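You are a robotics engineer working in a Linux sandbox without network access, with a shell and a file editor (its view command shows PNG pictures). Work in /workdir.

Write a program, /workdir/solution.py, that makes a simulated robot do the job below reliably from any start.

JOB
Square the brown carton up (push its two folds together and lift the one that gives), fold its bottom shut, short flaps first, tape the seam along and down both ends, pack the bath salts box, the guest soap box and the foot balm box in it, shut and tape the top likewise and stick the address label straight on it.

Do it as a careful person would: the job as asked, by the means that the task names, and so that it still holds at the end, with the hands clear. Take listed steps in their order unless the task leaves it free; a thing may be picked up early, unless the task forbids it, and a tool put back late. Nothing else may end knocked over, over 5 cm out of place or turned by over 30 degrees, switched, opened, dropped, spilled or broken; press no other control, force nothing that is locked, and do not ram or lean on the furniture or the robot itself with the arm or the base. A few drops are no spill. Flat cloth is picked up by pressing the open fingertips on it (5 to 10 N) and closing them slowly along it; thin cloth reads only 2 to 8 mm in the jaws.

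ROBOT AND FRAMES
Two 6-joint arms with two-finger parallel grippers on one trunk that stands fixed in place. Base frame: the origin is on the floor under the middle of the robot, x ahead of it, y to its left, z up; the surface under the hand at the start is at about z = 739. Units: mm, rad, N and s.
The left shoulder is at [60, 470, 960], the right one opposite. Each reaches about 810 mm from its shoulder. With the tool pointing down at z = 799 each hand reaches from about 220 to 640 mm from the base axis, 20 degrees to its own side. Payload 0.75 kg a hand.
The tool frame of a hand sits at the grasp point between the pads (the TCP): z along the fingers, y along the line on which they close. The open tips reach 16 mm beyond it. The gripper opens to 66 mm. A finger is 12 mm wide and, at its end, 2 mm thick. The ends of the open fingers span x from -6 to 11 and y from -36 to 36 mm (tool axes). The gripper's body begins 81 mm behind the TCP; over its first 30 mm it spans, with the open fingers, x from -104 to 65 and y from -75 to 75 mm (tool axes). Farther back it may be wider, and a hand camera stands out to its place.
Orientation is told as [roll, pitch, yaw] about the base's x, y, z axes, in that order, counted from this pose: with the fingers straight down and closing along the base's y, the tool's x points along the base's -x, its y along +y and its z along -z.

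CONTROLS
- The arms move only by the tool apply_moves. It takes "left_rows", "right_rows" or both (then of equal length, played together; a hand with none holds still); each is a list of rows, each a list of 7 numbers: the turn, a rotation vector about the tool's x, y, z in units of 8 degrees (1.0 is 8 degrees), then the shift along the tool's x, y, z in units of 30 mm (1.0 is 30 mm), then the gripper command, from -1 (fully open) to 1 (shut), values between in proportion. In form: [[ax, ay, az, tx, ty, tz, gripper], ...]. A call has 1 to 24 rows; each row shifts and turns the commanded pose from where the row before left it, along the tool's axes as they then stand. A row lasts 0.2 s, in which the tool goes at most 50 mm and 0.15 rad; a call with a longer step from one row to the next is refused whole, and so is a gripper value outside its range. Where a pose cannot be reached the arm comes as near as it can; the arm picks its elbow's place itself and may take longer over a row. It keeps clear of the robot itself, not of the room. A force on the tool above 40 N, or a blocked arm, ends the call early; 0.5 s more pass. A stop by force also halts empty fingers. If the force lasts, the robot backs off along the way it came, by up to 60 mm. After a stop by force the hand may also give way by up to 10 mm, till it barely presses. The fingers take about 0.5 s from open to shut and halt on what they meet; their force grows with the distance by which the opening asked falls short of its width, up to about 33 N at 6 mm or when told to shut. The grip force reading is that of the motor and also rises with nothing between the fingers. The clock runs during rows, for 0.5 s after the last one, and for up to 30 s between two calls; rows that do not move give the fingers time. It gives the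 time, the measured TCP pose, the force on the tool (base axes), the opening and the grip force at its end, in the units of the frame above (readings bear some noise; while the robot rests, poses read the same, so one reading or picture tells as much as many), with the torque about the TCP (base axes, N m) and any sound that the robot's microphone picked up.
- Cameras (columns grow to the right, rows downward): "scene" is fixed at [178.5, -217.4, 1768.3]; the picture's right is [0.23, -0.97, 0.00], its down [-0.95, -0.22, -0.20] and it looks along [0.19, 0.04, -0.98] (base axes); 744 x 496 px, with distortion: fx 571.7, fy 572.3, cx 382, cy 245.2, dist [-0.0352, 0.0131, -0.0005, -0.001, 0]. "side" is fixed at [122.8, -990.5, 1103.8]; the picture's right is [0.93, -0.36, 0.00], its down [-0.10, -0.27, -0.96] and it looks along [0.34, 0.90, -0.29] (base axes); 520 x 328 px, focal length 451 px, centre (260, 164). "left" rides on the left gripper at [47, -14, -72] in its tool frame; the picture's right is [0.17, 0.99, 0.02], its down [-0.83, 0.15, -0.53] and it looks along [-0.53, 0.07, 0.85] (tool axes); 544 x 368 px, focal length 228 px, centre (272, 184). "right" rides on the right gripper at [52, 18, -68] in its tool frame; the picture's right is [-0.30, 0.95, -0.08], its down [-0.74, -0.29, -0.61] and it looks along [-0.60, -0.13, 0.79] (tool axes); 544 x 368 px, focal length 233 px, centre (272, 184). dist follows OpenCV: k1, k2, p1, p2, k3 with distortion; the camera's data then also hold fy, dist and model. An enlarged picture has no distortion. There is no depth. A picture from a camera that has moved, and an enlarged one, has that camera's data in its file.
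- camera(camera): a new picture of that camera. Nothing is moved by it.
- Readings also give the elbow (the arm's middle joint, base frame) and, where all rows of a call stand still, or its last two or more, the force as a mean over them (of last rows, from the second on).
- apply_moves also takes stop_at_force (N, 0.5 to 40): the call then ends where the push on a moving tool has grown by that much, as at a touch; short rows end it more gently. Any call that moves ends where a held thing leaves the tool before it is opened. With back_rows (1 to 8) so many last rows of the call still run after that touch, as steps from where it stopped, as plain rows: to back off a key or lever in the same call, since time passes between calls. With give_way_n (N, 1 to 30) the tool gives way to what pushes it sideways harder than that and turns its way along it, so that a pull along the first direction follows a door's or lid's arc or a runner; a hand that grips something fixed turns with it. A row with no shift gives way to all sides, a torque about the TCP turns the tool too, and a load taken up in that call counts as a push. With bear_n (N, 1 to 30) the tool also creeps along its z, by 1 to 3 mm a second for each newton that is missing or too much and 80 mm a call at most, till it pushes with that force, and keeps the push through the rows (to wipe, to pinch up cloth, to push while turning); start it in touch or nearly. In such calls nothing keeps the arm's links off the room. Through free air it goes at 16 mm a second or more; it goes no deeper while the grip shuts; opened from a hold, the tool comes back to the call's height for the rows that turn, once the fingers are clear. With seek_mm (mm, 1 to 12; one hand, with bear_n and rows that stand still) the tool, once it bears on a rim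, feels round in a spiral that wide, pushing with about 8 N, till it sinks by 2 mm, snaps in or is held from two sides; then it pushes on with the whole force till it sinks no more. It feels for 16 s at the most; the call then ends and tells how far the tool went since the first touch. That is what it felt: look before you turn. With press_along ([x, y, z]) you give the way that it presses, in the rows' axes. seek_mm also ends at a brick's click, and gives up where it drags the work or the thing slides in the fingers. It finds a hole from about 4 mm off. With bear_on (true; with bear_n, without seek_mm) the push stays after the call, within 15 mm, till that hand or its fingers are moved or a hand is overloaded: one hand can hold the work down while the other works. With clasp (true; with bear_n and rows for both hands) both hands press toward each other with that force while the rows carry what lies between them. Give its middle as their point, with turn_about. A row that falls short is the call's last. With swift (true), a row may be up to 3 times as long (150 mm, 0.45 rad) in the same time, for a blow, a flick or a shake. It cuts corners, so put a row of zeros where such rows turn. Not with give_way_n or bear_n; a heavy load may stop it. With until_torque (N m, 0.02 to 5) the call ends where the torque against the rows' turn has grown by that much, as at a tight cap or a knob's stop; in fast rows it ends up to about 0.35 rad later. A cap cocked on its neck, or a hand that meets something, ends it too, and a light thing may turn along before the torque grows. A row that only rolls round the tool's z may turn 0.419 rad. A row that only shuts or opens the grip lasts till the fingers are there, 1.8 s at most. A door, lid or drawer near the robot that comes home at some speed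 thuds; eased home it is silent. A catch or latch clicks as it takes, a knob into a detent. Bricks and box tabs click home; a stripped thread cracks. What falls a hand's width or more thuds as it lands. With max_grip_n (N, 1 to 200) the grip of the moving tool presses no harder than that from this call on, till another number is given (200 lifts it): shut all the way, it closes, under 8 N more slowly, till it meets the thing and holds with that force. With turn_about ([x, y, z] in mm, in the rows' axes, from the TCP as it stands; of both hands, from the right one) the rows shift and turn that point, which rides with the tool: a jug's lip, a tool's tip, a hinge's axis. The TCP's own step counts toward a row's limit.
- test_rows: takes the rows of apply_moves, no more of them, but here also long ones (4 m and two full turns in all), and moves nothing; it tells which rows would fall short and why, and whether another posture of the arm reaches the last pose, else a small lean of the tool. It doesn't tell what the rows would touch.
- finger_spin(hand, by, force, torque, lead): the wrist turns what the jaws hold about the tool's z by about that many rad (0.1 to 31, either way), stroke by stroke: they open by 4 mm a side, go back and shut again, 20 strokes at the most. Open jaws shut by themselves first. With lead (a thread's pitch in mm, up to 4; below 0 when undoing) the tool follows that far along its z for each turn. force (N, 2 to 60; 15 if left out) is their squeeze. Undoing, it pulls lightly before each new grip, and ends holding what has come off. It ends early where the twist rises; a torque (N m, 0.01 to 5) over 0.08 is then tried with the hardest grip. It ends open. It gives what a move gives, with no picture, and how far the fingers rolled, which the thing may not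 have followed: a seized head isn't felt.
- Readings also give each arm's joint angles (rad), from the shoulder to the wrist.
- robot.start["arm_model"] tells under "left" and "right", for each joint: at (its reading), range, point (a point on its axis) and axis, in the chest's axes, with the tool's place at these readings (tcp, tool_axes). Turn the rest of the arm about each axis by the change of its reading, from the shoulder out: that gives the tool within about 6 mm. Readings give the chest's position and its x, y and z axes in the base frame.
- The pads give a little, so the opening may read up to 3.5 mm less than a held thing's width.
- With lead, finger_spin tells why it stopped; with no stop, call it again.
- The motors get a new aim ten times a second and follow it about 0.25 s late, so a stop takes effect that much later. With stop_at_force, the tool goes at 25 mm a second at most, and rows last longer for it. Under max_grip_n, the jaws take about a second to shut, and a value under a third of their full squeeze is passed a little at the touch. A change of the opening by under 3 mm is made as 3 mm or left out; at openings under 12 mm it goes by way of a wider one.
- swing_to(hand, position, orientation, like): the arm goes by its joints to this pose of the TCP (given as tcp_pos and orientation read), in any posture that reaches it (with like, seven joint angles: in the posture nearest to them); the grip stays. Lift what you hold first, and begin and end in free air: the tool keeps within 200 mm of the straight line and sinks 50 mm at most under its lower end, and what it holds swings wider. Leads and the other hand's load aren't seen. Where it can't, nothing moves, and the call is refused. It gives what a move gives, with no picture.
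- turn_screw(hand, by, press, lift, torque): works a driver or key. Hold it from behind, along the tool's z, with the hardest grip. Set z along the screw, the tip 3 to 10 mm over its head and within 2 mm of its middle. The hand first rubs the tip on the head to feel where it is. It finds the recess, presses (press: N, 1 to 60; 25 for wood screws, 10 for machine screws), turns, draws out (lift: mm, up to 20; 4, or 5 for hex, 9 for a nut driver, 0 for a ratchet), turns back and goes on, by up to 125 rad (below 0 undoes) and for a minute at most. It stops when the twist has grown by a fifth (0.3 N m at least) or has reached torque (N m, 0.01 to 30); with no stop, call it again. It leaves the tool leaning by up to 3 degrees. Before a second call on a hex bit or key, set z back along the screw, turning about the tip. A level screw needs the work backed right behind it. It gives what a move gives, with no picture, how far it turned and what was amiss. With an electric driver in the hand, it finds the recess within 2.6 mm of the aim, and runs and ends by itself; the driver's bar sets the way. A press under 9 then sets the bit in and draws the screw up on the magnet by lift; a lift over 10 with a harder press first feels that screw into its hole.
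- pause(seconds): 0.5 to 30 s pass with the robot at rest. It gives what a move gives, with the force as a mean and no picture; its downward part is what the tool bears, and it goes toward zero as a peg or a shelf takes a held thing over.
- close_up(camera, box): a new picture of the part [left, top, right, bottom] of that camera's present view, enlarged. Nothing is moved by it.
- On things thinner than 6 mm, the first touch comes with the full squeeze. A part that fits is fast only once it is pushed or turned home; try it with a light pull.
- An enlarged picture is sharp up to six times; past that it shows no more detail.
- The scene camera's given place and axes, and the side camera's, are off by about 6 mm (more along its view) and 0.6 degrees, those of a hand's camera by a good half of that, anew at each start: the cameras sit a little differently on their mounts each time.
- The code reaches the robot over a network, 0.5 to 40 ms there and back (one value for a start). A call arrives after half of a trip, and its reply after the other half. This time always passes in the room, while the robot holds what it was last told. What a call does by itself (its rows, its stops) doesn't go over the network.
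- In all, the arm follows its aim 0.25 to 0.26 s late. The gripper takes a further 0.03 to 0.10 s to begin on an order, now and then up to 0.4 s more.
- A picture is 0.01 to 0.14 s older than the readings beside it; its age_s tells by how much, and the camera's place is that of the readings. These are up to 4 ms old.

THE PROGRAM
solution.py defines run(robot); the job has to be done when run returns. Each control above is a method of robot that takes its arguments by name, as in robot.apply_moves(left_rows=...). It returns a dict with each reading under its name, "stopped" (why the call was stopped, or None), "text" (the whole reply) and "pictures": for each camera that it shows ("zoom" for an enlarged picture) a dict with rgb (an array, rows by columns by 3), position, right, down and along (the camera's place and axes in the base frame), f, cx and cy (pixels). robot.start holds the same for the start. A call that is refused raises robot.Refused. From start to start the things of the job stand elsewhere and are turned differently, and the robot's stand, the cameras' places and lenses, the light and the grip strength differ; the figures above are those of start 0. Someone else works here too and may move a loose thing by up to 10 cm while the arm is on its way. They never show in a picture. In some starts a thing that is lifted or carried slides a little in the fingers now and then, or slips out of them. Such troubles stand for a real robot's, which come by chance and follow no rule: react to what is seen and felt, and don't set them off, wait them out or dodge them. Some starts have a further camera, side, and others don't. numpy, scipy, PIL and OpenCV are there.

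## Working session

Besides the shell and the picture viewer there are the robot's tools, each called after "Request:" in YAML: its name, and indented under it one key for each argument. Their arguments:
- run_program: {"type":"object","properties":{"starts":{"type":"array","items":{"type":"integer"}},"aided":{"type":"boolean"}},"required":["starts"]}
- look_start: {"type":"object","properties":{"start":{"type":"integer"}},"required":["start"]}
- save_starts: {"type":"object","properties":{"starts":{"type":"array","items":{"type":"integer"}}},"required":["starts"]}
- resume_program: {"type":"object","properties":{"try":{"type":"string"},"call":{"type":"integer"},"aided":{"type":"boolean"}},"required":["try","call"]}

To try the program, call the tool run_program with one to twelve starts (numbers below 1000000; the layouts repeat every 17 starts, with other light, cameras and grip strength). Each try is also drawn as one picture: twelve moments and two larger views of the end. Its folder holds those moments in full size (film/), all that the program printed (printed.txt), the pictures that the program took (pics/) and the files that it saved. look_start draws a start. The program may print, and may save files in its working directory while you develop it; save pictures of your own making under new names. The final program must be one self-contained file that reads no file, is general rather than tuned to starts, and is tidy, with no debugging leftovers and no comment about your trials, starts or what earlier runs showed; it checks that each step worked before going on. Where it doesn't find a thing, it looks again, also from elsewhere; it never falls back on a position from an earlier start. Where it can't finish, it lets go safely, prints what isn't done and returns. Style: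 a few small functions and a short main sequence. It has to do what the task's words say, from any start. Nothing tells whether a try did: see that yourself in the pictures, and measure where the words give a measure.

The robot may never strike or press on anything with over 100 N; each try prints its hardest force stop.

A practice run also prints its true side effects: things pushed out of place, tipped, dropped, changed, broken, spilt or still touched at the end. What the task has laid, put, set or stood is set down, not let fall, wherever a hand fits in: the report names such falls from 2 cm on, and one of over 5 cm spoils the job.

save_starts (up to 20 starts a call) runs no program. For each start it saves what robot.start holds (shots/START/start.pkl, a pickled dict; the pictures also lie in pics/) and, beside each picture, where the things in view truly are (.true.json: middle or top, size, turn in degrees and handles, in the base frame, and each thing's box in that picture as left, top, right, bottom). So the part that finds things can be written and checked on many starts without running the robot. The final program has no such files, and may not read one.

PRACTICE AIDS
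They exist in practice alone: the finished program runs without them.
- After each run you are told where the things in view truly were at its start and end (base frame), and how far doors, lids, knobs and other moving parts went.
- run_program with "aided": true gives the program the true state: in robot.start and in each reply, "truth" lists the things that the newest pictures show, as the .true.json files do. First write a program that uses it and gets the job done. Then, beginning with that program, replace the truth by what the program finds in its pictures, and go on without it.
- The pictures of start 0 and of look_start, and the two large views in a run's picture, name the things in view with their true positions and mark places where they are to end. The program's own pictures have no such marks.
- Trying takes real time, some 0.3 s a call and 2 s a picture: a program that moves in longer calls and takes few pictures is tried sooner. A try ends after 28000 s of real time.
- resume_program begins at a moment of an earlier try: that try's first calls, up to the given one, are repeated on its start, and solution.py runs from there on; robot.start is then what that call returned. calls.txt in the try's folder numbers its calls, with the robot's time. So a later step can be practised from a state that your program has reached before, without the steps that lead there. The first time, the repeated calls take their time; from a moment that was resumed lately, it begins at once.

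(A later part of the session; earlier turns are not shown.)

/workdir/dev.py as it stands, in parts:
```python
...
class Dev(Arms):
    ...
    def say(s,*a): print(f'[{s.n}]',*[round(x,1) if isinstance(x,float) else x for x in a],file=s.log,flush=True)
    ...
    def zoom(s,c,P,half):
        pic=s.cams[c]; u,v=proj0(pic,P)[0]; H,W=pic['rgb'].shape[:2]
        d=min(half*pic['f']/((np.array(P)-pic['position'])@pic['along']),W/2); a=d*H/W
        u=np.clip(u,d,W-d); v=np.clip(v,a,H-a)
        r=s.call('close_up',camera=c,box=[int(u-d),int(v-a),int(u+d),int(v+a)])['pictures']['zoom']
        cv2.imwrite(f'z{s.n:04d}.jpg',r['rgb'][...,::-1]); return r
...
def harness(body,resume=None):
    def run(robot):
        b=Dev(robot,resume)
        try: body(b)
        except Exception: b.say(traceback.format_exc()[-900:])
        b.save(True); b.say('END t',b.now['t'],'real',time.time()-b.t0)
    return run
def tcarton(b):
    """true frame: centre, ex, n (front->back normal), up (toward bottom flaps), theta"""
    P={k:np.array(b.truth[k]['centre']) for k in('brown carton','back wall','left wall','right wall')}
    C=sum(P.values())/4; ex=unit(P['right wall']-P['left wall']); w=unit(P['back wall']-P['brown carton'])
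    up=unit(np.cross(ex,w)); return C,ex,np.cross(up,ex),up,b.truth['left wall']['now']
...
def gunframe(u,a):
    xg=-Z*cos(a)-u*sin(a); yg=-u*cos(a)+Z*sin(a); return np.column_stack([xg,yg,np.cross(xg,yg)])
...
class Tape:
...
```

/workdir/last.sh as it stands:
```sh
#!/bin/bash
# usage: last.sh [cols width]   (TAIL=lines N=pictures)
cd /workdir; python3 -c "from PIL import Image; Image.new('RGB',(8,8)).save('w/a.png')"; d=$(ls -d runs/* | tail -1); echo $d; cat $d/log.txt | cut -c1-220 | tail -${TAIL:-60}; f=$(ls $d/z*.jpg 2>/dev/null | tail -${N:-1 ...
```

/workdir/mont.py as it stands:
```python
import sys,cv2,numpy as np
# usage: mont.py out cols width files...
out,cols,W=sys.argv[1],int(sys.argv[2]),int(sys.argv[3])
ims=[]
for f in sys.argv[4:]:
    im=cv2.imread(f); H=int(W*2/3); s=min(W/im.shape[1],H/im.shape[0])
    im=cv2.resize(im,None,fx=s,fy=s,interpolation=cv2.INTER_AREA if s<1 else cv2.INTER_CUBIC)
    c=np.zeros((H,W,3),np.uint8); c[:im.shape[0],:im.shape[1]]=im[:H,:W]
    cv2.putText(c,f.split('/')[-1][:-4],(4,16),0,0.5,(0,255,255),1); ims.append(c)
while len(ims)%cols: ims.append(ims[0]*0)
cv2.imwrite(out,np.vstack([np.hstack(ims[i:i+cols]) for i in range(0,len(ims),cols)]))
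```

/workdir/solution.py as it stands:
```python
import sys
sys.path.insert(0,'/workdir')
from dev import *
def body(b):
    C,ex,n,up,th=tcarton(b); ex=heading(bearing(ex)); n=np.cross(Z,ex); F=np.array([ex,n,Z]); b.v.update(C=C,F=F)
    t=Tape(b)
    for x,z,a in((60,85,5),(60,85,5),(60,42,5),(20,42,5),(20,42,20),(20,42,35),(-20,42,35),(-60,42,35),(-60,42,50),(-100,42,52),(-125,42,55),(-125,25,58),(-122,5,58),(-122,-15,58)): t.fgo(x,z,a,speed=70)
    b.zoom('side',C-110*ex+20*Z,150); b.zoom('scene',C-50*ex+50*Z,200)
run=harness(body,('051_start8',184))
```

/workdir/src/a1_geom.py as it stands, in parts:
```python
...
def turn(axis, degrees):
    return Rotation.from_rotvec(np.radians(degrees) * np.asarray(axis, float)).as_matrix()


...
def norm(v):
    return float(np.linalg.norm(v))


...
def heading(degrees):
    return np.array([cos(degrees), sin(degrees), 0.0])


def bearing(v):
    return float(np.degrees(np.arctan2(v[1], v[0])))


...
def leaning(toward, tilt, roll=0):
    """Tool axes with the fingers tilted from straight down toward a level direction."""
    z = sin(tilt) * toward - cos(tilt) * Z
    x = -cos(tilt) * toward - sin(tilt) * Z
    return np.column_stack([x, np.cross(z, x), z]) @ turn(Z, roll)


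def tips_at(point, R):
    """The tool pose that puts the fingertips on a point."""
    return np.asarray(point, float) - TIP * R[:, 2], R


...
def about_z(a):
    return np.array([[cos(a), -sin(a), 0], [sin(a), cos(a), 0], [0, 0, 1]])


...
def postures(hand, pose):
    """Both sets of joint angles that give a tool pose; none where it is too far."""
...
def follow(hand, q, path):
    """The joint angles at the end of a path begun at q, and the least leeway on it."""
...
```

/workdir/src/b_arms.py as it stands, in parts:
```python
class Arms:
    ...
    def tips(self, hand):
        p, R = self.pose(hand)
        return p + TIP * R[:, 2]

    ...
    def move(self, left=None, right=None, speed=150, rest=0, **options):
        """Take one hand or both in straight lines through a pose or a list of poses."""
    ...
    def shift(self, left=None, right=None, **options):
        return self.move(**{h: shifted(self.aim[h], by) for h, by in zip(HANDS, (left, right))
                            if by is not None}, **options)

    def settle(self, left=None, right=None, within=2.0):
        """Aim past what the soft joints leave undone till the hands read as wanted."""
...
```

Request:
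resume_program:
  try: "051_start8"
  call: 184
  aided: true

```text
start 8: the program ran to its end; ended at 273 s after 16 calls; force stops 0; side effects: gift carton back is still touched; gift gun is still touched; picture: runs/052_start8/film.png
truly, at the start (base frame, mm): brown carton middle [495.0, -66.0, 741.0], turned -76.0 degrees; bath salts box middle [458.0, 141.0, 758.0], turned -160.0 degrees; brown carton inside top [451.0, -77.0, 818.0], turned -76.0 degrees; guest soap box middle [328.0, 153.0, 754.0], turned -63.0 degrees; foot balm box middle [361.0, 325.0, 756.0], turned 5.0 degrees; address label middle [503.0, 329.0, 814.0], turned -91.0 degrees; brown carton front bottom flap middle [408.0, -88.0, 741.0], turned to 0.0 degrees (shut 90.0, open 0.0); brown carton left bottom flap middle [404.0, -53.0, 747.0], turned to 0.0 degrees (shut 90.0, open 0.0); brown carton back bottom flap middle [445.0, -233.0, 750.0], turned to 0.0 degrees (shut 90.0, open 0.0); brown carton left wall middle [486.0, -32.0, 747.0], turned to 2.0 degrees (shut 90.0, open 0.0); label feeder middle [529.0, 328.0, 777.0], turned -91.0 degrees; brown carton back wall middle [531.0, -212.0, 750.0], turned to 178.0 degrees (shut 90.0, open 0.0); brown carton right bottom flap middle [457.0, -266.0, 744.0], turned to -0.0 degrees (shut 90.0, open 0.0); brown carton right wall middle [540.0, -246.0, 744.0], turned to 2.0 degrees (shut 90.0, open 0.0); brown carton left top flap middle [569.0, -11.0, 747.0], turned to 0.0 degrees (shut 90.0, open 0.0); brown carton front top flap middle [581.0, -45.0, 741.0], turned to 0.0 degrees (shut 90.0, open 0.0)
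truly, at the end (base frame, mm): brown carton middle [374.0, -188.0, 866.0], turned -46.0 degrees; bath salts box middle [458.0, 141.0, 758.0], turned -160.0 degrees; brown carton inside top [428.0, -134.0, 912.0], turned -46.0 degrees; guest soap box middle [328.0, 153.0, 754.0], turned -63.0 degrees; foot balm box middle [361.0, 325.0, 756.0], turned 5.0 degrees; address label middle [503.0, 329.0, 814.0], turned -91.0 degrees; brown carton back bottom flap middle [452.0, -103.0, 917.0], turned to 90.4 degrees (shut 90.0, open 0.0); brown carton back wall middle [480.0, -76.0, 867.0], turned to 87.8 degrees (shut 90.0, open 0.0); red tape gun middle [325.0, 50.0, 1013.0], turned -78.0 degrees; brown carton left bottom flap middle [376.0, -78.0, 910.0], turned to 93.3 degrees (shut 90.0, open 0.0); brown carton front bottom flap middle [401.0, -161.0, 917.0], turned to 90.3 degrees (shut 90.0, open 0.0); brown carton right bottom flap middle [477.0, -186.0, 914.0], turned to 90.9 degrees (shut 90.0, open 0.0); brown carton left wall middle [349.0, -52.0, 865.0], turned to 92.2 degrees (shut 90.0, open 0.0); brown carton back top flap middle [481.0, -77.0, 779.0], turned to 0.4 degrees (shut 90.0, open 0.0); brown carton right wall middle [505.0, -212.0, 869.0], turned to 92.2 degrees (shut 90.0, open 0.0); brown carton left top flap middle [350.0, -53.0, 780.0], turned to 0.0 degrees (shut 90.0, open 0.0)
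truly, parts that move: brown carton front bottom flap turns from 90 (shut) to 0 (open) degrees: 0 at the start, 0 to 90.4 on the way, 90.3 at the end; brown carton left bottom flap turns from 90 (shut) to 0 (open) degrees: 0 at the start, 0 to 93.3 on the way, 93.3 at the end; brown carton back bottom flap turns from 90 (shut) to 0 (open) degrees: 0 at the start, 0 to 90.4 on the way, 90.4 at the end; brown carton left wall turns from 90 (shut) to 0 (open) degrees: 2 at the start, 2 to 92.4 on the way, 92.2 at the end; brown carton back wall turns from 90 (shut) to 0 (open) degrees: 178 at the start, 87.6 to 178 on the way, 87.8 at the end; brown carton right bottom flap turns from 90 (shut) to 0 (open) degrees: -0 at the start, -0 to 92.2 on the way, 90.9 at the end; brown carton right wall turns from 90 (shut) to 0 (open) degrees: 2 at the start, 2 to 92.4 on the way, 92.2 at the end; brown carton left top flap turns from 90 (shut) to 0 (open) degrees: 0 at the start, 0 to 0 on the way, 0 at the end
```

```bash
cd /workdir && ./last.sh 2 550
```

```text
runs/052_start8
[185] (60, 85, 5) read [ 54.4  30.4 101.3] true [61.2  4.5 95. ] F [-1.3 -9.3 -8.7] M [2.4 1.2 0.3] w 21.9 [374.0, -187.0, 865.0] -46.0
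[186] (60, 85, 5) read [ 54.3  30.  101.6] true [61.2  4.5 95. ] F [ 1.   1.  -2.6] M [ 1.   1.4 -0.1] w 21.9 [374.0, -187.0, 865.0] -46.0
[187] (60, 42, 5) read [53.6 34.5 73.3] true [59.6  2.  67.3] F [ 0.8  6.5 10.7] M [-3.5  2.8 -0.2] w 21.9 [374.0, -187.0, 865.0] -46.0
[188] STOP ['heard: rip']
[188] (20, 42, 5) read [18.2 32.7 70.8] true [ 27.2 -11.4  68. ] F [2.5 7.7 9.5] M [-3.1  1.4  0.1] w 21.9 [371.0, -190.0, 864.0] -46.0
[189] (20, 42, 20) read [11.1 36.9 68.4] true [ 23.8 -12.5  66.3] F [ 0.1 -7.8 -1.1] M [-0.7  1.5  0.1] w 21.9 [371.0, -190.0, 864.0] -46.0
[190] (20, 42, 35) read [16.3 43.3 64.6] true [32.  -7.3 65.3] F [ 3.1 -7.9 -3.4] M [0.8 2.  0.9] w 21.9 [373.0, -189.0, 865.0] -46.0
[191] (-20, 42, 35) read [15.5 46.1 65.7] true [26.3 -5.8 67.1] F [ 11.2 -11.3  -5.4] M [2.2 1.1 0.2] w 21.9 [374.0, -188.0, 865.0] -46.0
[192] (-60, 42, 35) read [ 7.3 50.9 69.8] true [15.6 -1.5 70.7] F [ 17.5 -14.7  -4.5] M [ 1.3 -0.5 -1. ] w 21.9 [374.0, -188.0, 865.0] -46.0
[193] STOP ['stopped in row 4 (right hand): the arm was blocked; the commanded pose is now the measured one']
[193] (-60, 42, 50) read [19.9 54.6 74.1] true [27.1  2.9 74.5] F [-3.3  7.8  0.2] M [ 0.6  0.9 -0.8] w 21.9 [379.0, -183.0, 871.0] -46.0
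[194] STOP ['heard: snap']
[194] (-100, 42, 52) read [-109.6   51.4   66. ] true [-92.2   2.2  68.6] F [  7.6 -10.5  -7.6] M [1.4 4.1 1.3] w 21.9 [376.0, -189.0, 865.0] -46.0
[195] (-125, 42, 55) read [-134.    51.2   65.7] true [-118.2    4.4   66.5] F [ 2.5 -2.8 -3. ] M [1.5 3.9 1. ] w 21.9 [376.0, -189.0, 865.0] -46.0
[196] STOP ['heard: rip']
[196] (-125, 25, 58) read [-122.4   48.3   52.7] true [-104.4   -5.2   61.6] F [-11.3  11.5   2.7] M [-2.7 -4.9 -0.7] w 21.9 [376.0, -189.0, 865.0] -46.0
[197] (-122, 5, 58) read [-118.5   49.8   34.6] true [-101.   -24.1   62.7] F [-11.6  12.8   1.8] M [-3.  -6.  -0.7] w 23.0 [376.0, -189.0, 865.0] -46.0
[198] (-122, -15, 58) read [-118.7   68.5   26. ] true [-106.9  -22.7   59.7] F [ 7.6 -8.6  0. ] M [-2.4 -4.9  1.2] w 23.2 [374.0, -188.0, 866.0] -46.0
[200] END t 272.5 real 30.2
```

View /workdir/w/a.png

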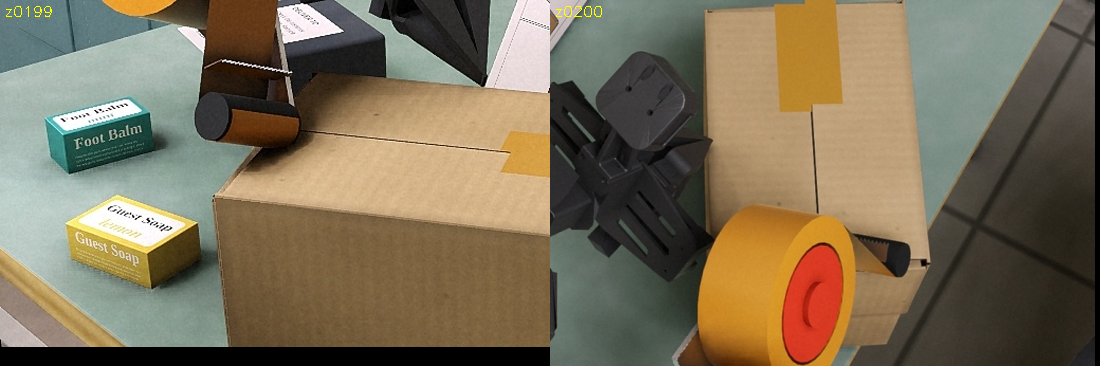

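```bash
cd /workdir
cat > w/t.py <<'E'
import sys; sys.path.insert(0,'/workdir')
from dev import *
def gp(x,z,a,y=0):
    R=gunframe(u,a)@RG; return C+F.T@[x,y,z]-R@rol,R
RG=leaning(X,51,180); rol=np.array([122,33,137.])
d=lambda p:round(norm(p[0]-200*p[1][:,2]-SHOULDER['right']))
for z in (865,795):
 for C in ([428,-133],[380,-130],[380,-180],[430,-200],[380,-70]):
    C=np.array(C+[z],float); out=[]
    for az in (-75,-60,-46,-30,-15,0):
        ex=heading(az); n=np.cross(Z,ex); u=-ex; F=np.array([ex,n,Z])
        path=[gp(140,10,-50),gp(125,66,-45),gp(90,65,10),gp(-100,65,10),gp(-135,65,62),gp(-130,5,62)]
        r=[(follow('right',q,path[1:])[1]) for q in postures('right',path[0])]
        out.append(f"{az}:{round(max(r+[-180]))}({d(path[1])},{d(path[4])})")
    print(C,round(norm((C-SHOULDER['left'])[:2])),' '.join(out))
E
python3 w/t.py
```

```text
[ 428. -133.  865.] 706 -75:-180(407,743) -60:-180(500,663) -46:16(584,579) -30:-180(673,475) -15:-180(747,374) 0:-180(809,275)
[ 380. -130.  865.] 680 -75:-180(365,738) -60:-180(456,663) -46:22(539,584) -30:-180(627,485) -15:-180(702,388) 0:-180(765,290)
[ 380. -180.  865.] 724 -75:-180(378,690) -60:-180(465,615) -46:28(543,536) -30:-180(626,440) -15:-180(694,346) 0:-180(752,254)
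[ 430. -200.  865.] 765 -75:-180(425,679) -60:-180(514,598) -46:-180(593,515) -30:-180(674,413) -15:-180(741,315) 0:-180(795,225)
[380. -70. 865.] 628 -75:-180(360,796) -60:-180(453,721) -46:-180(540,642) -30:-180(635,541) -15:-180(715,441) 0:-180(785,339)
[ 428. -133.  795.] 706 -75:-180(380,731) -60:-180(478,649) -46:12(566,564) -30:-180(657,456) -15:-180(732,350) 0:-180(796,242)
[ 380. -130.  795.] 680 -75:-180(335,726) -60:-180(432,650) -46:17(519,569) -30:-180(610,467) -15:-180(686,365) 0:-180(751,259)
[ 380. -180.  795.] 724 -75:-180(348,677) -60:-180(441,600) -46:23(523,520) -30:-180(609,420) -15:-180(679,320) 0:-180(738,218)
[ 430. -200.  795.] 765 -75:-180(399,667) -60:13(493,584) -46:8(574,498) -30:-180(658,391) -15:-180(726,287) 0:-180(782,183)
[380. -70. 795.] 628 -75:-180(329,785) -60:-180(429,709) -46:-180(520,628) -30:-180(618,525) -15:-180(700,421) 0:-180(771,312)
```

View /workdir/w/lay.png

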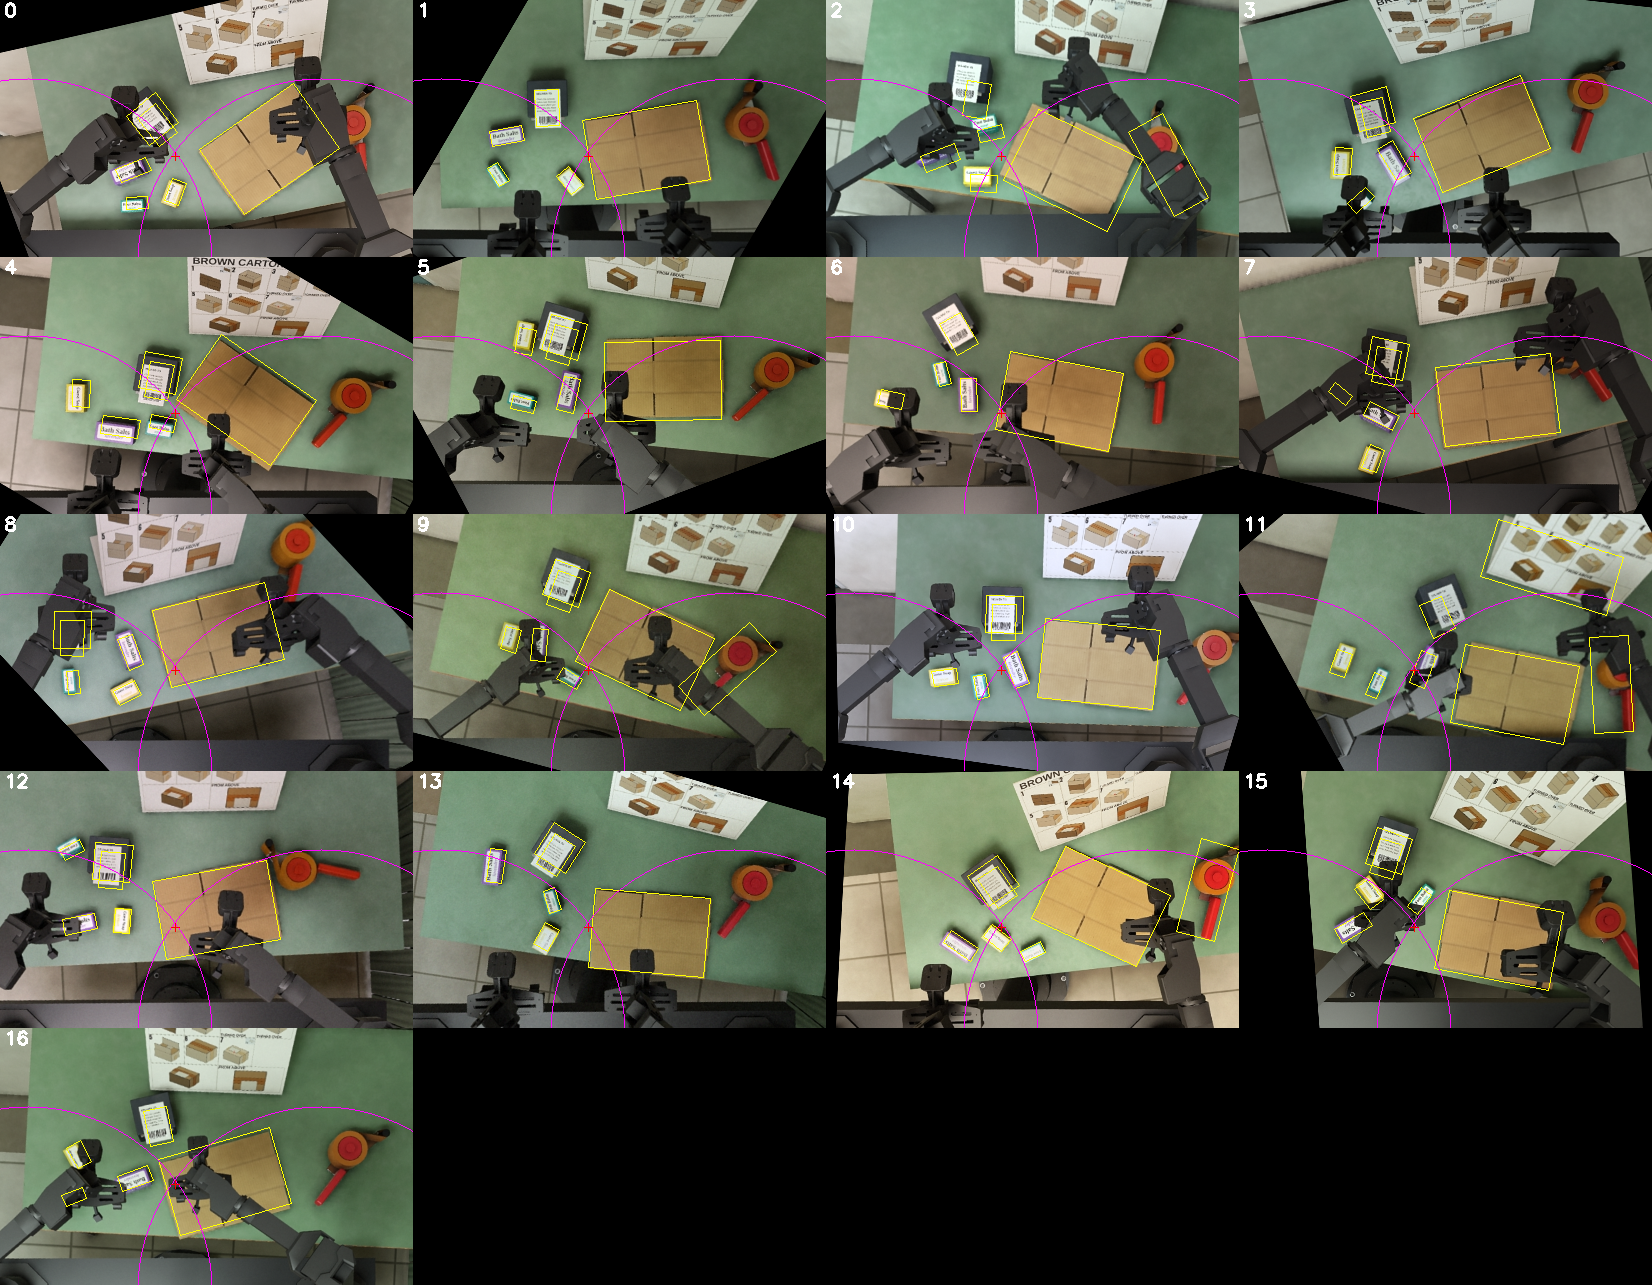

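```bash
cd /workdir && for r in 041 042; do cat runs/${r}_start8/solution.py | tail -n +4; cut -c1-170 runs/${r}_start8/log.txt; done
```

```text
def over(b,amax):
    C,ex,n,up,th=tcarton(b); ex=heading(bearing(ex)); n=np.cross(Z,ex)
    def fl(s,a,out=3):
        r=np.interp(a,[45,90,120],[50,42,28])
        i=s*ex; p=C-108*i+46.7*Z+r*(cos(a)*Z+sin(a)*i)+out*(sin(a)*Z-cos(a)*i)
        return tips_at(p,leaning(i,np.interp(a,[45,120],[20,8 if s>0 else 0]),-90*s))
    A=list(range(45,amax+1,15))
    L=[fl(1,45,25)]+[fl(1,a) for a in A]; R=[fl(-1,45,25)]+[fl(-1,a) for a in A]
    b.reach([shifted(L[0],50*Z)]+L,[shifted(R[0],50*Z)]+R,height=1070,left_width=0,right_width=0); b.move(L[0],R[0]); b.settle(L[0],R[0])
    b.move(L[1:4],R[1:4]); b.move(right=R[4:]); b.angles('R'); b.move(left=L[4:]); b.shift(right=-10*Z); b.call('pause',seconds=5); b.shift(0*Z); b.angles('over',amax); b.show(); b.move(left=L[3]); b.move(L[0],R[0]); b.shift(50*Z-15*ex,50*Z+15*ex); b.angles('rel')
def longs(b):
    C,ex,n,up,th=tcarton(b); ex=heading(bearing(ex)); n=np.cross(Z,ex)
    def fl(s,a,out=3):
        r=np.interp(a,[45,90],[62,48])
        i=s*n; p=C-75*i+50.5*Z+r*(cos(a)*Z+sin(a)*i)+out*(sin(a)*Z-cos(a)*i)
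        if s>0: return tips_at(p,leaning(i,40,0))
        return tips_at(p-10*ex,leaning(heading(-92),45,0))
    A=list(range(0,106,15))
    L=[fl(-1,0,22)]+[fl(-1,a,-25*cos(min(a,90))) for a in A]; R=[fl(1,0,22)]+[fl(1,a) for a in A]
    b.reach(L,R,height=1070,right_width=66); b.settle(L[0],R[0])
    for k in range(2,9):
        assert b.move(L[k],R[k],speed=80); b.angles('cmd',A[k-1])
        if k==3 and b.truth['front bottom flap']['now']+b.truth['back bottom flap']['now']<30:
            b.show(); b.move(L[0],R[0]); b.shift(40*Z,40*Z); return False
    b.show(); b.zoom('scene',C+60*Z,200)
    return True
def body(b):
    ex=heading(-52)
    for k in range(9):
        b.shift(right=-3*Z+2*ex); b.angles('deeper')
        if b.truth['right bottom flap']['now']>146: break
    b.show(); b.call('pause',seconds=6)
    b.shift(22*Z+10*ex,22*Z-10*ex); b.shift(25*Z,30*Z); b.angles('rel')
    b.shift(40*Z-30*ex,80*Z+10*ex); b.angles('later')
    if not longs(b):
        over(b,180); longs(b)
run=harness(body,('038_start8',97))
[98] deeper bbf=-2 bw=93 fbf=-2 lbf=154 lw=87 rbf=122 rw=87 | [[355.0, -125.0, 866.0], -52.0, 90]
[99] deeper bbf=-2 bw=93 fbf=-2 lbf=154 lw=87 rbf=127 rw=87 | [[355.0, -125.0, 866.0], -52.0, 90]
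[100] deeper bbf=-2 bw=93 fbf=-2 lbf=154 lw=87 rbf=133 rw=87 | [[355.0, -125.0, 866.0], -52.0, 90]
[101] deeper bbf=-2 bw=93 fbf=-2 lbf=154 lw=87 rbf=137 rw=87 | [[355.0, -125.0, 866.0], -52.0, 90]
[102] deeper bbf=-2 bw=93 fbf=-2 lbf=154 lw=87 rbf=143 rw=87 | [[355.0, -125.0, 866.0], -52.0, 90]
[103] deeper bbf=-2 bw=93 fbf=-2 lbf=154 lw=87 rbf=147 rw=87 | [[355.0, -125.0, 866.0], -52.0, 90]
[103] l tips [358.8  -1.4 885.9] e [ 3.2 -1.1 -4.1] F [7.4, -11.8, 3.9] w 0.0
[103] r tips [ 468.  -145.2  877.4] e [-6.   9.6  5.4] F [0.3, 2.4, 4.4] w 0.0
[106] rel bbf=-2 bw=93 lbf=93 lw=87 rbf=99 rw=87 | [[363.0, -144.0, 866.0], -52.0, 90]
[107] later bbf=-2 bw=93 lbf=93 lw=87 rbf=95 rw=87 | [[363.0, -144.0, 866.0], -52.0, 90]
[111] cmd 15 bbf=8 btf=2 bw=93 fbf=13 lbf=93 lw=87 rbf=94 rw=87 | [[366.0, -152.0, 866.0], -49.0, 90]
[112] cmd 30 bbf=10 btf=4 bw=93 fbf=26 lbf=93 lw=87 rbf=94 rw=87 | [[368.0, -150.0, 866.0], -49.0, 90]
[113] cmd 45 bbf=11 btf=3 bw=93 fbf=45 ftf=2 lbf=93 lw=87 rbf=92 rw=87 | [[367.0, -151.0, 866.0], -49.0, 90]
[114] cmd 60 bbf=10 btf=3 bw=93 fbf=64 ftf=3 lbf=93 lw=87 rbf=92 rw=87 | [[367.0, -151.0, 866.0], -49.0, 90]
[115] cmd 75 bbf=11 bw=93 fbf=79 ftf=6 lbf=93 lw=87 rbf=92 rw=87 | [[363.0, -155.0, 865.0], -49.0, 90]
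[116] cmd 90 bbf=11 btf=-2 bw=93 fbf=90 ftf=8 lbf=93 lw=87 rbf=92 rw=87 | [[361.0, -156.0, 865.0], -49.0, 90]
[117] cmd 105 bbf=11 btf=-2 bw=93 fbf=90 ftf=8 lbf=93 lw=87 rbf=92 rw=87 | [[361.0, -156.0, 865.0], -49.0, 90]
[117] l tips [479.7 -52.4 923.7] e [36.6 22.  19.4] F [6.0, 7.0, 14.5] w 0.0
[117] r tips [ 404.8 -110.8  928.7] e [ 0.7  5.6 21.2] F [-5.5, -4.1, 17.9] w 65.9
[118] END t 181.0 real 31.1
def body(b):
    C,ex,n,up,th=tcarton(b); ex=heading(bearing(ex)); n=np.cross(Z,ex); RL=leaning(heading(-92),45,0)
    def fl(a,out=3):
        i=-n; p=C-75*i+50.5*Z+60*(cos(a)*Z+sin(a)*i)+out*(sin(a)*Z-cos(a)*i)
        return tips_at(p-25*ex,RL)
    b.move(left=shifted(b.pose('left'),25*n),right=shifted(b.aim['right'],50*ex-8*n-8*Z)); b.move(left=fl(0,20)); b.settle(left=fl(0,20)); b.angles()
    for a in (0,12,24,36,48,60,72,84,92):
        assert b.track(left=fl(a)); b.angles(a,hgap(b,b.pose('left'),b.pose('right'))); b.show('left')
    b.call('pause',seconds=5)
    b.grip['left']=-1.; b.move(left=tips_at(C+54*Z-25*ex-30*Z,RL),rest=3); b.angles(); b.show()
    p=b.tips('left'); b.shift(left=-n*((p-C)@n)); b.shift(right=60*Z-60*n+30*ex); b.angles(); b.show('left')
    b.zoom('scene',C+60*Z,200); b.say(b.truth.keys())
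run=harness(body,('041_start8',117))
[123] bbf=-2 bw=88 fbf=90 ftf=5 lbf=93 lw=92 rbf=94 rw=92 | [[380.0, -175.0, 865.0], -48.0, 90]
[124] 0 84 bbf=2 bw=88 fbf=90 ftf=5 lbf=93 lw=92 rbf=94 rw=92 | [[380.0, -175.0, 865.0], -48.0, 90]
[124] l tips [466.3 -36.7 974.6] e [  5.3   1.9 -19. ] F [6.6, -5.9, -0.6] w 0.0
[125] 12 82 bbf=5 bw=88 fbf=90 ftf=5 lbf=93 lw=92 rbf=94 rw=92 | [[380.0, -175.0, 865.0], -48.0, 90]
[125] l tips [464.5 -39.4 975.5] e [ 14.6   9.2 -18.5] F [11.9, -7.8, -1.0] w 0.0
[126] 24 76 bbf=11 bw=88 fbf=90 ftf=5 lbf=93 lw=92 rbf=94 rw=92 | [[379.0, -175.0, 865.0], -48.0, 90]
[126] l tips [459.3 -45.  975. ] e [ 27.7  18.9 -15.3] F [9.7, -1.7, 1.0] w 0.0
[127] 36 61 bbf=25 bw=88 fbf=90 ftf=6 lbf=93 lw=92 rbf=94 rw=92 | [[379.0, -175.0, 865.0], -48.0, 90]
[127] l tips [448.4 -55.6 970.2] e [ 38.4  25.4 -11.2] F [6.3, 3.1, 1.4] w 0.0
[128] 48 43 bbf=42 btf=-2 bw=88 fbf=90 ftf=6 lbf=93 lw=92 rbf=94 rw=92 | [[379.0, -176.0, 865.0], -48.0, 90]
[128] l tips [433.1 -67.8 967.5] e [41.4 26.1 -1.9] F [1.8, 8.4, 1.7] w 0.0
[129] 60 13 bbf=60 bw=88 fbf=90 ftf=6 lbf=93 lw=92 rbf=94 rw=92 | [[379.0, -176.0, 865.0], -48.0, 90]
[129] l tips [406.9 -88.3 955.9] e [24.5 11.6  5.4] F [1.4, 1.5, 5.2] w 0.0
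[130] 72 -6 bbf=44 bw=88 fbf=90 ftf=6 lbf=93 lw=92 rbf=94 rw=92 | [[379.0, -175.0, 865.0], -48.0, 90]
[130] l tips [ 378.4 -103.9  948.2] e [-15.9 -14.9  16.3] F [1.0, -8.1, 10.4] w 0.0
[131] 84 6 bbf=61 bw=88 fbf=90 ftf=-3 lbf=93 lw=92 rbf=94 rw=92 | [[388.0, -167.0, 866.0], -48.0, 90]
[131] l tips [ 380.8 -102.2  930.6] e [-51.5 -37.7  21.8] F [-7.6, -6.2, 12.0] w 0.0
[132] 92 15 bbf=67 bw=88 fbf=90 ftf=-10 lbf=93 lw=92 rbf=94 rw=92 | [[405.0, -157.0, 864.0], -51.0, 91]
[132] l tips [403.6 -94.9 921.6] e [-64.2 -52.6  26.6] F [-16.2, -0.7, 14.3] w 0.0
[134] bbf=68 bw=88 fbf=90 ftf=-8 lbf=93 lw=92 rbf=91 rtf=2 rw=92 | [[413.0, -152.0, 865.0], -64.0, 91]
[134] l tips [405.8 -98.5 918.9] e [ 0.2 -8.4 29.1] F [-0.8, -0.2, 15.6] w 65.3
[134] r tips [ 441.3 -151.3  927.3] e [10.1  8.  27.4] F [3.6, 4.1, 17.7] w 65.9
[136] bbf=68 btf=15 bw=88 fbf=90 ftf=-4 lbf=93 lw=92 rbf=91 rw=92 | [[408.0, -154.0, 865.0], -65.0, 91]
[136] l tips [ 400.8 -102.   919.4] e [ -8.9 -15.5  29.6] F [1.5, -5.1, 15.8] w 65.9
[137] dict_keys(['brown carton', 'bath salts box', 'inside', 'guest soap box', 'foot balm box', 'address label', 'front bottom flap', 'left bottom flap', 'back bottom fla
[137] END t 203.3 real 29.0
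```

```bash
cd /workdir
ls shots/1/pics; cat > w/t.py <<'E'
import sys; sys.path.insert(0,'/workdir')
from dev import *
import json,itertools
for s in range(17):
    st=pickle.load(open(f'/workdir/shots/{s}/start.pkl','rb')); out=[]
    for cam in ('left','right','scene'):
        pic=st['pictures'][cam]; T=json.load(open(f'/workdir/shots/{s}/pics/000_{cam}.true.json')); T=T if isinstance(T,list) else T['things']; H,W=pic['rgb'].shape[:2]
        items=[]
        for t in T:
            if 'box' in t and 'size' in t and 'centre' in t and t.get('tilt')==0 and len(t['size'])==3:
                P=np.array(t['centre'])+np.array(list(itertools.product((-.5,.5),repeat=3)))*t['size']@about_z(t['yaw']).T
                bx=np.array(t['box'],float); ok=(bx>1)&(bx<[W-2,H-2,W-2,H-2])
                if ((P-pic['position'])@pic['along']).min()>30: items.append((P,bx,ok))
        n=sum(i[2].sum() for i in items)
        if n<12: out.append(f'{cam[0]} -'); continue
        tcp=np.array(st[cam+'_tcp_pos']) if cam!='scene' else np.array([400,-150,740.])
        def res(x):
            R=turn(x[3:],1); q={**pic,'position':tcp+x[:3]+R@(np.array(pic['position'])-tcp),**{k:R@pic[k] for k in('right','down','along')}}
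            return np.concatenate([(np.r_[(u:=proj0(q,P)).min(0),u.max(0)]-bx)[ok] for P,bx,ok in items]+[x[:3]/40])
        r=optimize.least_squares(res,np.zeros(6),loss='soft_l1'); out.append(f'{cam[0]}{r.x[:3].round()}{r.x[3:].round(1)} n{n} e{np.abs(r.fun).mean():.1f}')
    print(s,' | '.join(out),np.round(st['pictures']['scene']['position']),round(st['pictures']['scene']['f']),'side' in st['pictures'])
E
python3 w/t.py | sed 's/  */ /g; s/\. / /g'
```

```text
000_left.json
000_left.png
000_left.true.json
000_right.json
000_right.png
000_right.true.json
000_scene.json
000_scene.png
000_scene.true.json
000_side.json
000_side.png
000_side.true.json
0 l[ 1 117 6.][-26.6 0.4 -4.1] n21 e6.7 | r - | s[ 6 -6 2.][-1.2 -2.1 -0.9] n20 e1.2 [ 178 -217 1768.] 572 True
1 l[18 89 5.][-14.4 2.9 -3.7] n18 e6.5 | r - | s[ 0 -2 2.][ 0.4 -0.3 0.7] n16 e0.3 [ 610 113 1775.] 548 True
2 l[ 38 103 15.][-14.9 4.8 -3.4] n20 e4.4 | r - | s[-41 -5 112.][-12.3 12.1 -4.3] n20 e6.0 [ -55 -156 2042.] 669 True
3 l[-3 49 23.][-14.9 2.5 -2.3] n23 e10.4 | r - | s[-1 -2 12.][-1.6 -0.3 -0.4] n20 e2.1 [ 678 -108 1767.] 483 True
4 l[-0 -7 3.][-1.7 0.2 -2.2] n20 e1.6 | r[-1 4 15.][ 1.5 2.2 -1.9] n14 e11.2 | s[ 11 -11 13.][-1.1 -2 -0.2] n20 e0.4 [ 509 -87 1787.] 496 True
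5 l[35 86 52.][-15.4 10.2 -7.3] n24 e10.2 | r - | s[-14 3 10.][-0.7 -0.2 0.1] n20 e0.6 [ 336 -202 1732.] 557 True
6 l[ 5 -25 2.][7.1 2.9 2.2] n16 e2.2 | r - | s[ 1 1 11.][-1.3 0.3 -0.6] n16 e1.9 [ 252 -128 1764.] 526 True
7 l[ 28 123 9.][-32 8.3 -0.1] n23 e9.2 | r - | s[ 3 8 111.][-21.4 1.9 -1 ] n20 e4.0 [ 85 -6 1742.] 572 True
8 l[-26 57 -21.][-11.1 -9.6 -5.9] n18 e8.6 | r - | s[-41 -4 99.][-15.6 -18.5 -4.9] n24 e10.1 [ 183 241 1704.] 560 True
9 l[-2 -5 5.][-0.4 -0.6 3.3] n19 e0.8 | r[-25 26 -16.][ 0.7 -3.7 -0 ] n19 e7.6 | s[-4 -1 2.][-2.1 1.8 -0.4] n24 e4.5 [ 134 4 2118.] 676 True
10 l[ 17 106 -18.][-28.3 3.3 -4.8] n20 e14.5 | r - | s[ 2 -3 6.][-0.3 1 0.4] n20 e0.6 [ 192 -111 1784.] 610 True
11 l[ 46 262 -49.][-39 1 -13.9] n24 e17.4 | r - | s[-12 10 6.][-0.2 1.6 0.2] n23 e3.7 [ 145 211 2123.] 640 True
12 l[10 62 -9.][-10.6 -2.6 -0.6] n23 e8.9 | r - | s[-3 -0 6.][ 0.1 -0.1 -0.3] n20 e0.7 [ 340 -9 1788.] 461 True
13 l[ 71 167 53.][-22.5 12.6 -8.5] n24 e7.5 | r - | s[-2 -1 4.][-0.8 -0.8 -0.3] n20 e0.3 [ 613 -75 1813.] 505 True
14 l[ -3 -10 -1.][-1.1 2 2.5] n20 e0.6 | r - | s[-6 -3 -0.][ 0.6 -1.5 -0.4] n24 e2.6 [ 563 -177 1780.] 559 True
15 l[21 91 -8.][-22.9 6 1.1] n23 e11.0 | r - | s[-15 2 16.][-1.2 5.4 -0.9] n24 e3.8 [ 362 185 1711.] 526 True
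16 l[14 50 2.][-11.5 4.6 -3.2] n20 e2.9 | r[-9 2 9.][ 1.3 -1.9 3.6] n14 e5.7 | s[13 -6 7.][-1.1 4.7 0.3] n12 e1.4 [ 135 -66 2102.] 669 True
```

```bash
cd /workdir
cat > solution.py <<'E'
import sys
sys.path.insert(0,'/workdir')
from dev import *
def body(b):
    C,ex,n,up,th=tcarton(b); ex=heading(bearing(ex)); n=np.cross(Z,ex); F=np.array([ex,n,Z]); b.v.update(C=C,F=F)
    t=Tape(b)
    RL=leaning(heading(-90),50,0); P=C+F.T@[-5,20,54]
    b.grip['left']=1; b.move(left=tips_at(P+40*Z+130*Y+30*X,RL))
    for x,z,a in((62,85,10),(62,85,10),(62,48,10),(20,48,10),(-20,48,10),(-60,48,10),(-98,48,10)): t.fgo(x,z,a,speed=70)
    b.move(left=tips_at(P+25*Z,RL)); b.settle(left=tips_at(P+15*Z,RL)); b.shift(left=-40*Z,speed=60); b.say(F@(b.tips('left')-C),b.now['left_force'])
    for x,z,a in((-110,50,10),(-135,70,30),(-142,65,52),(-142,40,52),(-115,40,52),(-104,40,52),(-104,20,52),(-104,0,52)): t.fgo(x,z,a,speed=60)
    b.zoom('side',C-110*ex+20*Z,150)
    for x,z,a in((-140,0,50),(-150,0,30),(-165,0,10),(-185,0,0),(-215,0,0),(-240,30,0)): t.fgo(x,z,a,speed=80)
    b.zoom('side',C-110*ex+20*Z,150); b.move(left=tips_at(P+40*Z+130*Y+30*X,RL)); b.zoom('scene',C-50*ex+50*Z,170)
run=harness(body,('051_start8',177))
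E
python3 dry.py
```

```text
DRY limit right [ 263.   81. 1099.] [ 86.  44.  31. -58.  93.  15.] -180
DRY limit right [ 263.   81. 1090.] [ 86.  44.  31. -58.  93.  15.] -180
dry ok
```

```bash
cd /workdir && sed -i 's/(-142,65,52),(-142,40,52)/(-142,60,46),(-140,40,49)/' solution.py && python3 dry.py
```

```text
dry ok
```

Request:
resume_program:
  try: "051_start8"
  call: 177
  aided: true

```text
start 8: the program ran to its end; ended at 280 s after 32 calls; force stops 0; side effects: gift gun is still touched; picture: runs/053_start8/film.png
truly, at the start (base frame, mm): brown carton middle [495.0, -66.0, 741.0], turned -76.0 degrees; bath salts box middle [458.0, 141.0, 758.0], turned -160.0 degrees; brown carton inside top [451.0, -77.0, 818.0], turned -76.0 degrees; guest soap box middle [328.0, 153.0, 754.0], turned -63.0 degrees; foot balm box middle [361.0, 325.0, 756.0], turned 5.0 degrees; address label middle [503.0, 329.0, 814.0], turned -91.0 degrees; brown carton front bottom flap middle [408.0, -88.0, 741.0], turned to 0.0 degrees (shut 90.0, open 0.0); brown carton left bottom flap middle [404.0, -53.0, 747.0], turned to 0.0 degrees (shut 90.0, open 0.0); brown carton back bottom flap middle [445.0, -233.0, 750.0], turned to 0.0 degrees (shut 90.0, open 0.0); brown carton left wall middle [486.0, -32.0, 747.0], turned to 2.0 degrees (shut 90.0, open 0.0); label feeder middle [529.0, 328.0, 777.0], turned -91.0 degrees; brown carton back wall middle [531.0, -212.0, 750.0], turned to 178.0 degrees (shut 90.0, open 0.0); brown carton right bottom flap middle [457.0, -266.0, 744.0], turned to -0.0 degrees (shut 90.0, open 0.0); brown carton right wall middle [540.0, -246.0, 744.0], turned to 2.0 degrees (shut 90.0, open 0.0); brown carton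 left top flap middle [569.0, -11.0, 747.0], turned to 0.0 degrees (shut 90.0, open 0.0); brown carton front top flap middle [581.0, -45.0, 741.0], turned to 0.0 degrees (shut 90.0, open 0.0)
truly, at the end (base frame, mm): brown carton middle [374.0, -187.0, 865.0], turned -46.0 degrees; bath salts box middle [458.0, 141.0, 758.0], turned -160.0 degrees; brown carton inside top [430.0, -135.0, 910.0], turned -46.0 degrees; guest soap box middle [328.0, 153.0, 754.0], turned -63.0 degrees; foot balm box middle [361.0, 325.0, 756.0], turned 5.0 degrees; address label middle [503.0, 329.0, 814.0], turned -91.0 degrees; red tape gun middle [370.0, 21.0, 1044.0], turned -81.0 degrees; brown carton back bottom flap middle [453.0, -104.0, 916.0], turned to 90.4 degrees (shut 90.0, open 0.0); brown carton back wall middle [481.0, -77.0, 866.0], turned to 87.8 degrees (shut 90.0, open 0.0); brown carton left bottom flap middle [378.0, -78.0, 910.0], turned to 93.3 degrees (shut 90.0, open 0.0); brown carton left wall middle [351.0, -51.0, 865.0], turned to 92.2 degrees (shut 90.0, open 0.0); brown carton front bottom flap middle [402.0, -161.0, 916.0], turned to 90.3 degrees (shut 90.0, open 0.0); brown carton back top flap middle [482.0, -77.0, 777.0], turned to -0.1 degrees (shut 90.0, open 0.0); brown carton right bottom flap middle [477.0, -187.0, 912.0], turned to 90.7 degrees (shut 90.0, open 0.0); brown carton left top flap middle [351.0, -51.0, 780.0], turned to 0.0 degrees (shut 90.0, open 0.0); brown carton right wall middle [505.0, -213.0, 865.0], turned to 92.2 degrees (shut 90.0, open 0.0)
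truly, parts that move: brown carton front bottom flap turns from 90 (shut) to 0 (open) degrees: 0 at the start, 0 to 90.4 on the way, 90.3 at the end; brown carton left bottom flap turns from 90 (shut) to 0 (open) degrees: 0 at the start, 0 to 93.3 on the way, 93.3 at the end; brown carton back bottom flap turns from 90 (shut) to 0 (open) degrees: 0 at the start, 0 to 90.4 on the way, 90.4 at the end; brown carton left wall turns from 90 (shut) to 0 (open) degrees: 2 at the start, 2 to 92.4 on the way, 92.2 at the end; brown carton back wall turns from 90 (shut) to 0 (open) degrees: 178 at the start, 87.6 to 178 on the way, 87.8 at the end; brown carton right bottom flap turns from 90 (shut) to 0 (open) degrees: -0 at the start, -0 to 92.2 on the way, 90.7 at the end; brown carton right wall turns from 90 (shut) to 0 (open) degrees: 2 at the start, 2 to 92.4 on the way, 92.2 at the end; brown carton left top flap turns from 90 (shut) to 0 (open) degrees: 0 at the start, 0 to 0 on the way, 0 at the end
```

```bash
cd /workdir && ./last.sh 3 480 | sed 's/read \[[^]]*\] //; s/ w 2.*//'
```

```text
runs/053_start8
[179] (62, 85, 10) true [62.7  5.4 93.4] F [-0.6 -8.4 -9.9] M [2.  1.4 0.4]
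[180] (62, 85, 10) true [65.   7.2 93.9] F [-0.1  4.   0.4] M [-1.   1.8 -0.2]
[181] (62, 48, 10) true [64.4  3.5 67. ] F [1.3 7.6 7.9] M [-2.8  2.5  0.3]
[182] STOP ['heard: rip']
[182] (20, 48, 10) true [30.1  0.2 66.9] F [0.9 7.5 7.6] M [-2.4 -0.3  0.2]
[183] STOP ['heard: rip']
[183] (-20, 48, 10) true [-10.2  -3.7  67.1] F [0.9 5.  6.2] M [0.4 0.4 0.9]
[184] STOP ['heard: rip']
[184] (-60, 48, 10) true [-49.   -6.9  67. ] F [ 2.2 -6.5 -1.9] M [0.1 0.6 0.8]
[185] STOP ['heard: rip']
[185] (-98, 48, 10) true [-84.9  -3.1  66.9] F [ 2.  -7.  -2.4] M [0.3 0.6 0.4]
[190] STOP ['stopped in row 1 (left hand): the arm was blocked; the commanded pose is now the measured one']
[191] [ 8.4 38.8 58.3] [2.9, -2.0, 12.6]
[192] (-110, 50, 10) true [-94.8 -10.6  73.4] F [  5.5 -14.3  -9.5] M [ 0.3  1.  -1.3]
[193] STOP ['right hand out of reach, approached as far as the arm can: row 8 (row 8: the arm is stretched; short by 4.0 mm and 0.017 rad)']
[193] (-135, 70, 30) true [-132.2   -4.9   95.5] F [ 3.  -5.5 -5.3] M [2.3 3.  0.9]
[194] STOP ['right hand out of reach, approached as far as the arm can: row 1 (row 1: the arm is stretched; short by 7.0 mm and 0.035 rad)']
[194] (-142, 60, 46) true [-129.2   -4.3   96.8] F [-1.3  2.2 -0.9] M [-0.4  2.7 -0.9]
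[195] STOP ['right hand out of reach, approached as far as the arm can: row 2 (row 2: the arm is stretched; short by 10.0 mm and 0.035 rad)']
[195] (-140, 40, 49) true [-130.7   -4.    88.5] F [ 1.7 -2.9 -4.1] M [2.5 3.1 1.6]
[196] STOP ['right hand out of reach, approached as far as the arm can: row 3 (row 3: the arm is stretched; short by 11.0 mm and 0.07 rad)']
[196] (-115, 40, 52) true [-130.    -2.3   69.3] F [-4.6  3.1 -1.2] M [-1.   4.1 -2. ]
[197] STOP ['right hand out of reach, approached as far as the arm can: row 3 (row 3: the arm is stretched; short by 9.0 mm and 0.07 rad)']
[197] (-104, 40, 52) true [-114.6   -8.8   71.4] F [-0.9 -6.2 -3.2] M [-0.6  5.2 -2.5]
[198] STOP ['right hand out of reach, approached as far as the arm can: row 3 (row 3: the arm is stretched; short by 12.0 mm and 0.035 rad)']
[198] (-104, 20, 52) true [-112.8  -11.1   65.2] F [-0.4 -5.6  0.4] M [ 1.5  4.6 -1. ]
[199] STOP ['right hand out of reach, approached as far as the arm can: row 1 (row 1: the arm would meet the other arm; short by 9.0 mm and 0.0 rad)', 'the left forearm leant on something, up to 5 N']
[199] (-104, 0, 52) true [-112.6  -10.5   64. ] F [-8.7  2.9  6.6] M [-0.3  4.4 -3.9]
[201] STOP ['right hand out of reach, approached as far as the arm can: row 1 (row 1: the arm is stretched; short by 15.0 mm and 0.017 rad)', 'the left forearm leant on something, up to 5 N']
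[201] (-140, 0, 50) true [-112.6  -10.5   64. ] F [-1.1 -7.   1.7] M [2.4 4.  0.1]
[202] STOP ['right hand out of reach, approached as far as the arm can: row 1 (row 1: the arm would meet the other arm; short by 8.0 mm and 0.087 rad)', 'the left forearm leant on something, up to 4 N']
[202] (-150, 0, 30) true [-112.6  -10.5   64. ] F [-0.2 -7.   2. ] M [ 1.9  3.9 -0.5]
[203] STOP ['right hand out of reach, approached as far as the arm can: row 1 (row 1: the arm would meet the other arm; short by 9.0 mm and 0.087 rad)', 'the left forearm leant on something, up to 5 N']
[203] (-165, 0, 10) true [-112.6  -10.6   64. ] F [-9.1  3.7  7.2] M [ 0.3  3.5 -4.1]
[204] STOP ['right hand out of reach, approached as far as the arm can: row 1 (row 1: the arm would meet the other arm; short by 9.0 mm and 0.087 rad)', 'the left forearm leant on something, up to 5 N']
[204] (-185, 0, 0) true [-112.6  -10.7   64. ] F [-9.6  3.5  7.2] M [-0.1  3.3 -3.2]
[205] STOP ['right hand out of reach, approached as far as the arm can: row 1 (row 1: the arm would meet the other arm; short by 7.0 mm and 0.087 rad)', 'the left forearm leant on something, up to 5 N']
[205] (-215, 0, 0) true [-112.6  -10.7   64. ] F [-8.1  4.1  7. ] M [ 0.4  3.1 -3.3]
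[206] STOP ['right hand out of reach, approached as far as the arm can: row 1 (row 1: the arm would meet the other arm; short by 7.0 mm and 0.087 rad)', 'the left forearm leant on something, up to 5 N']
[206] (-240, 30, 0) true [-112.6  -10.7   64. ] F [-9.1  3.2  7.3] M [ 0.1  2.9 -3.1]
[208] STOP ['the left forearm leant on something, up to 7 N']
[209] END t 279.6 real 51.2
```

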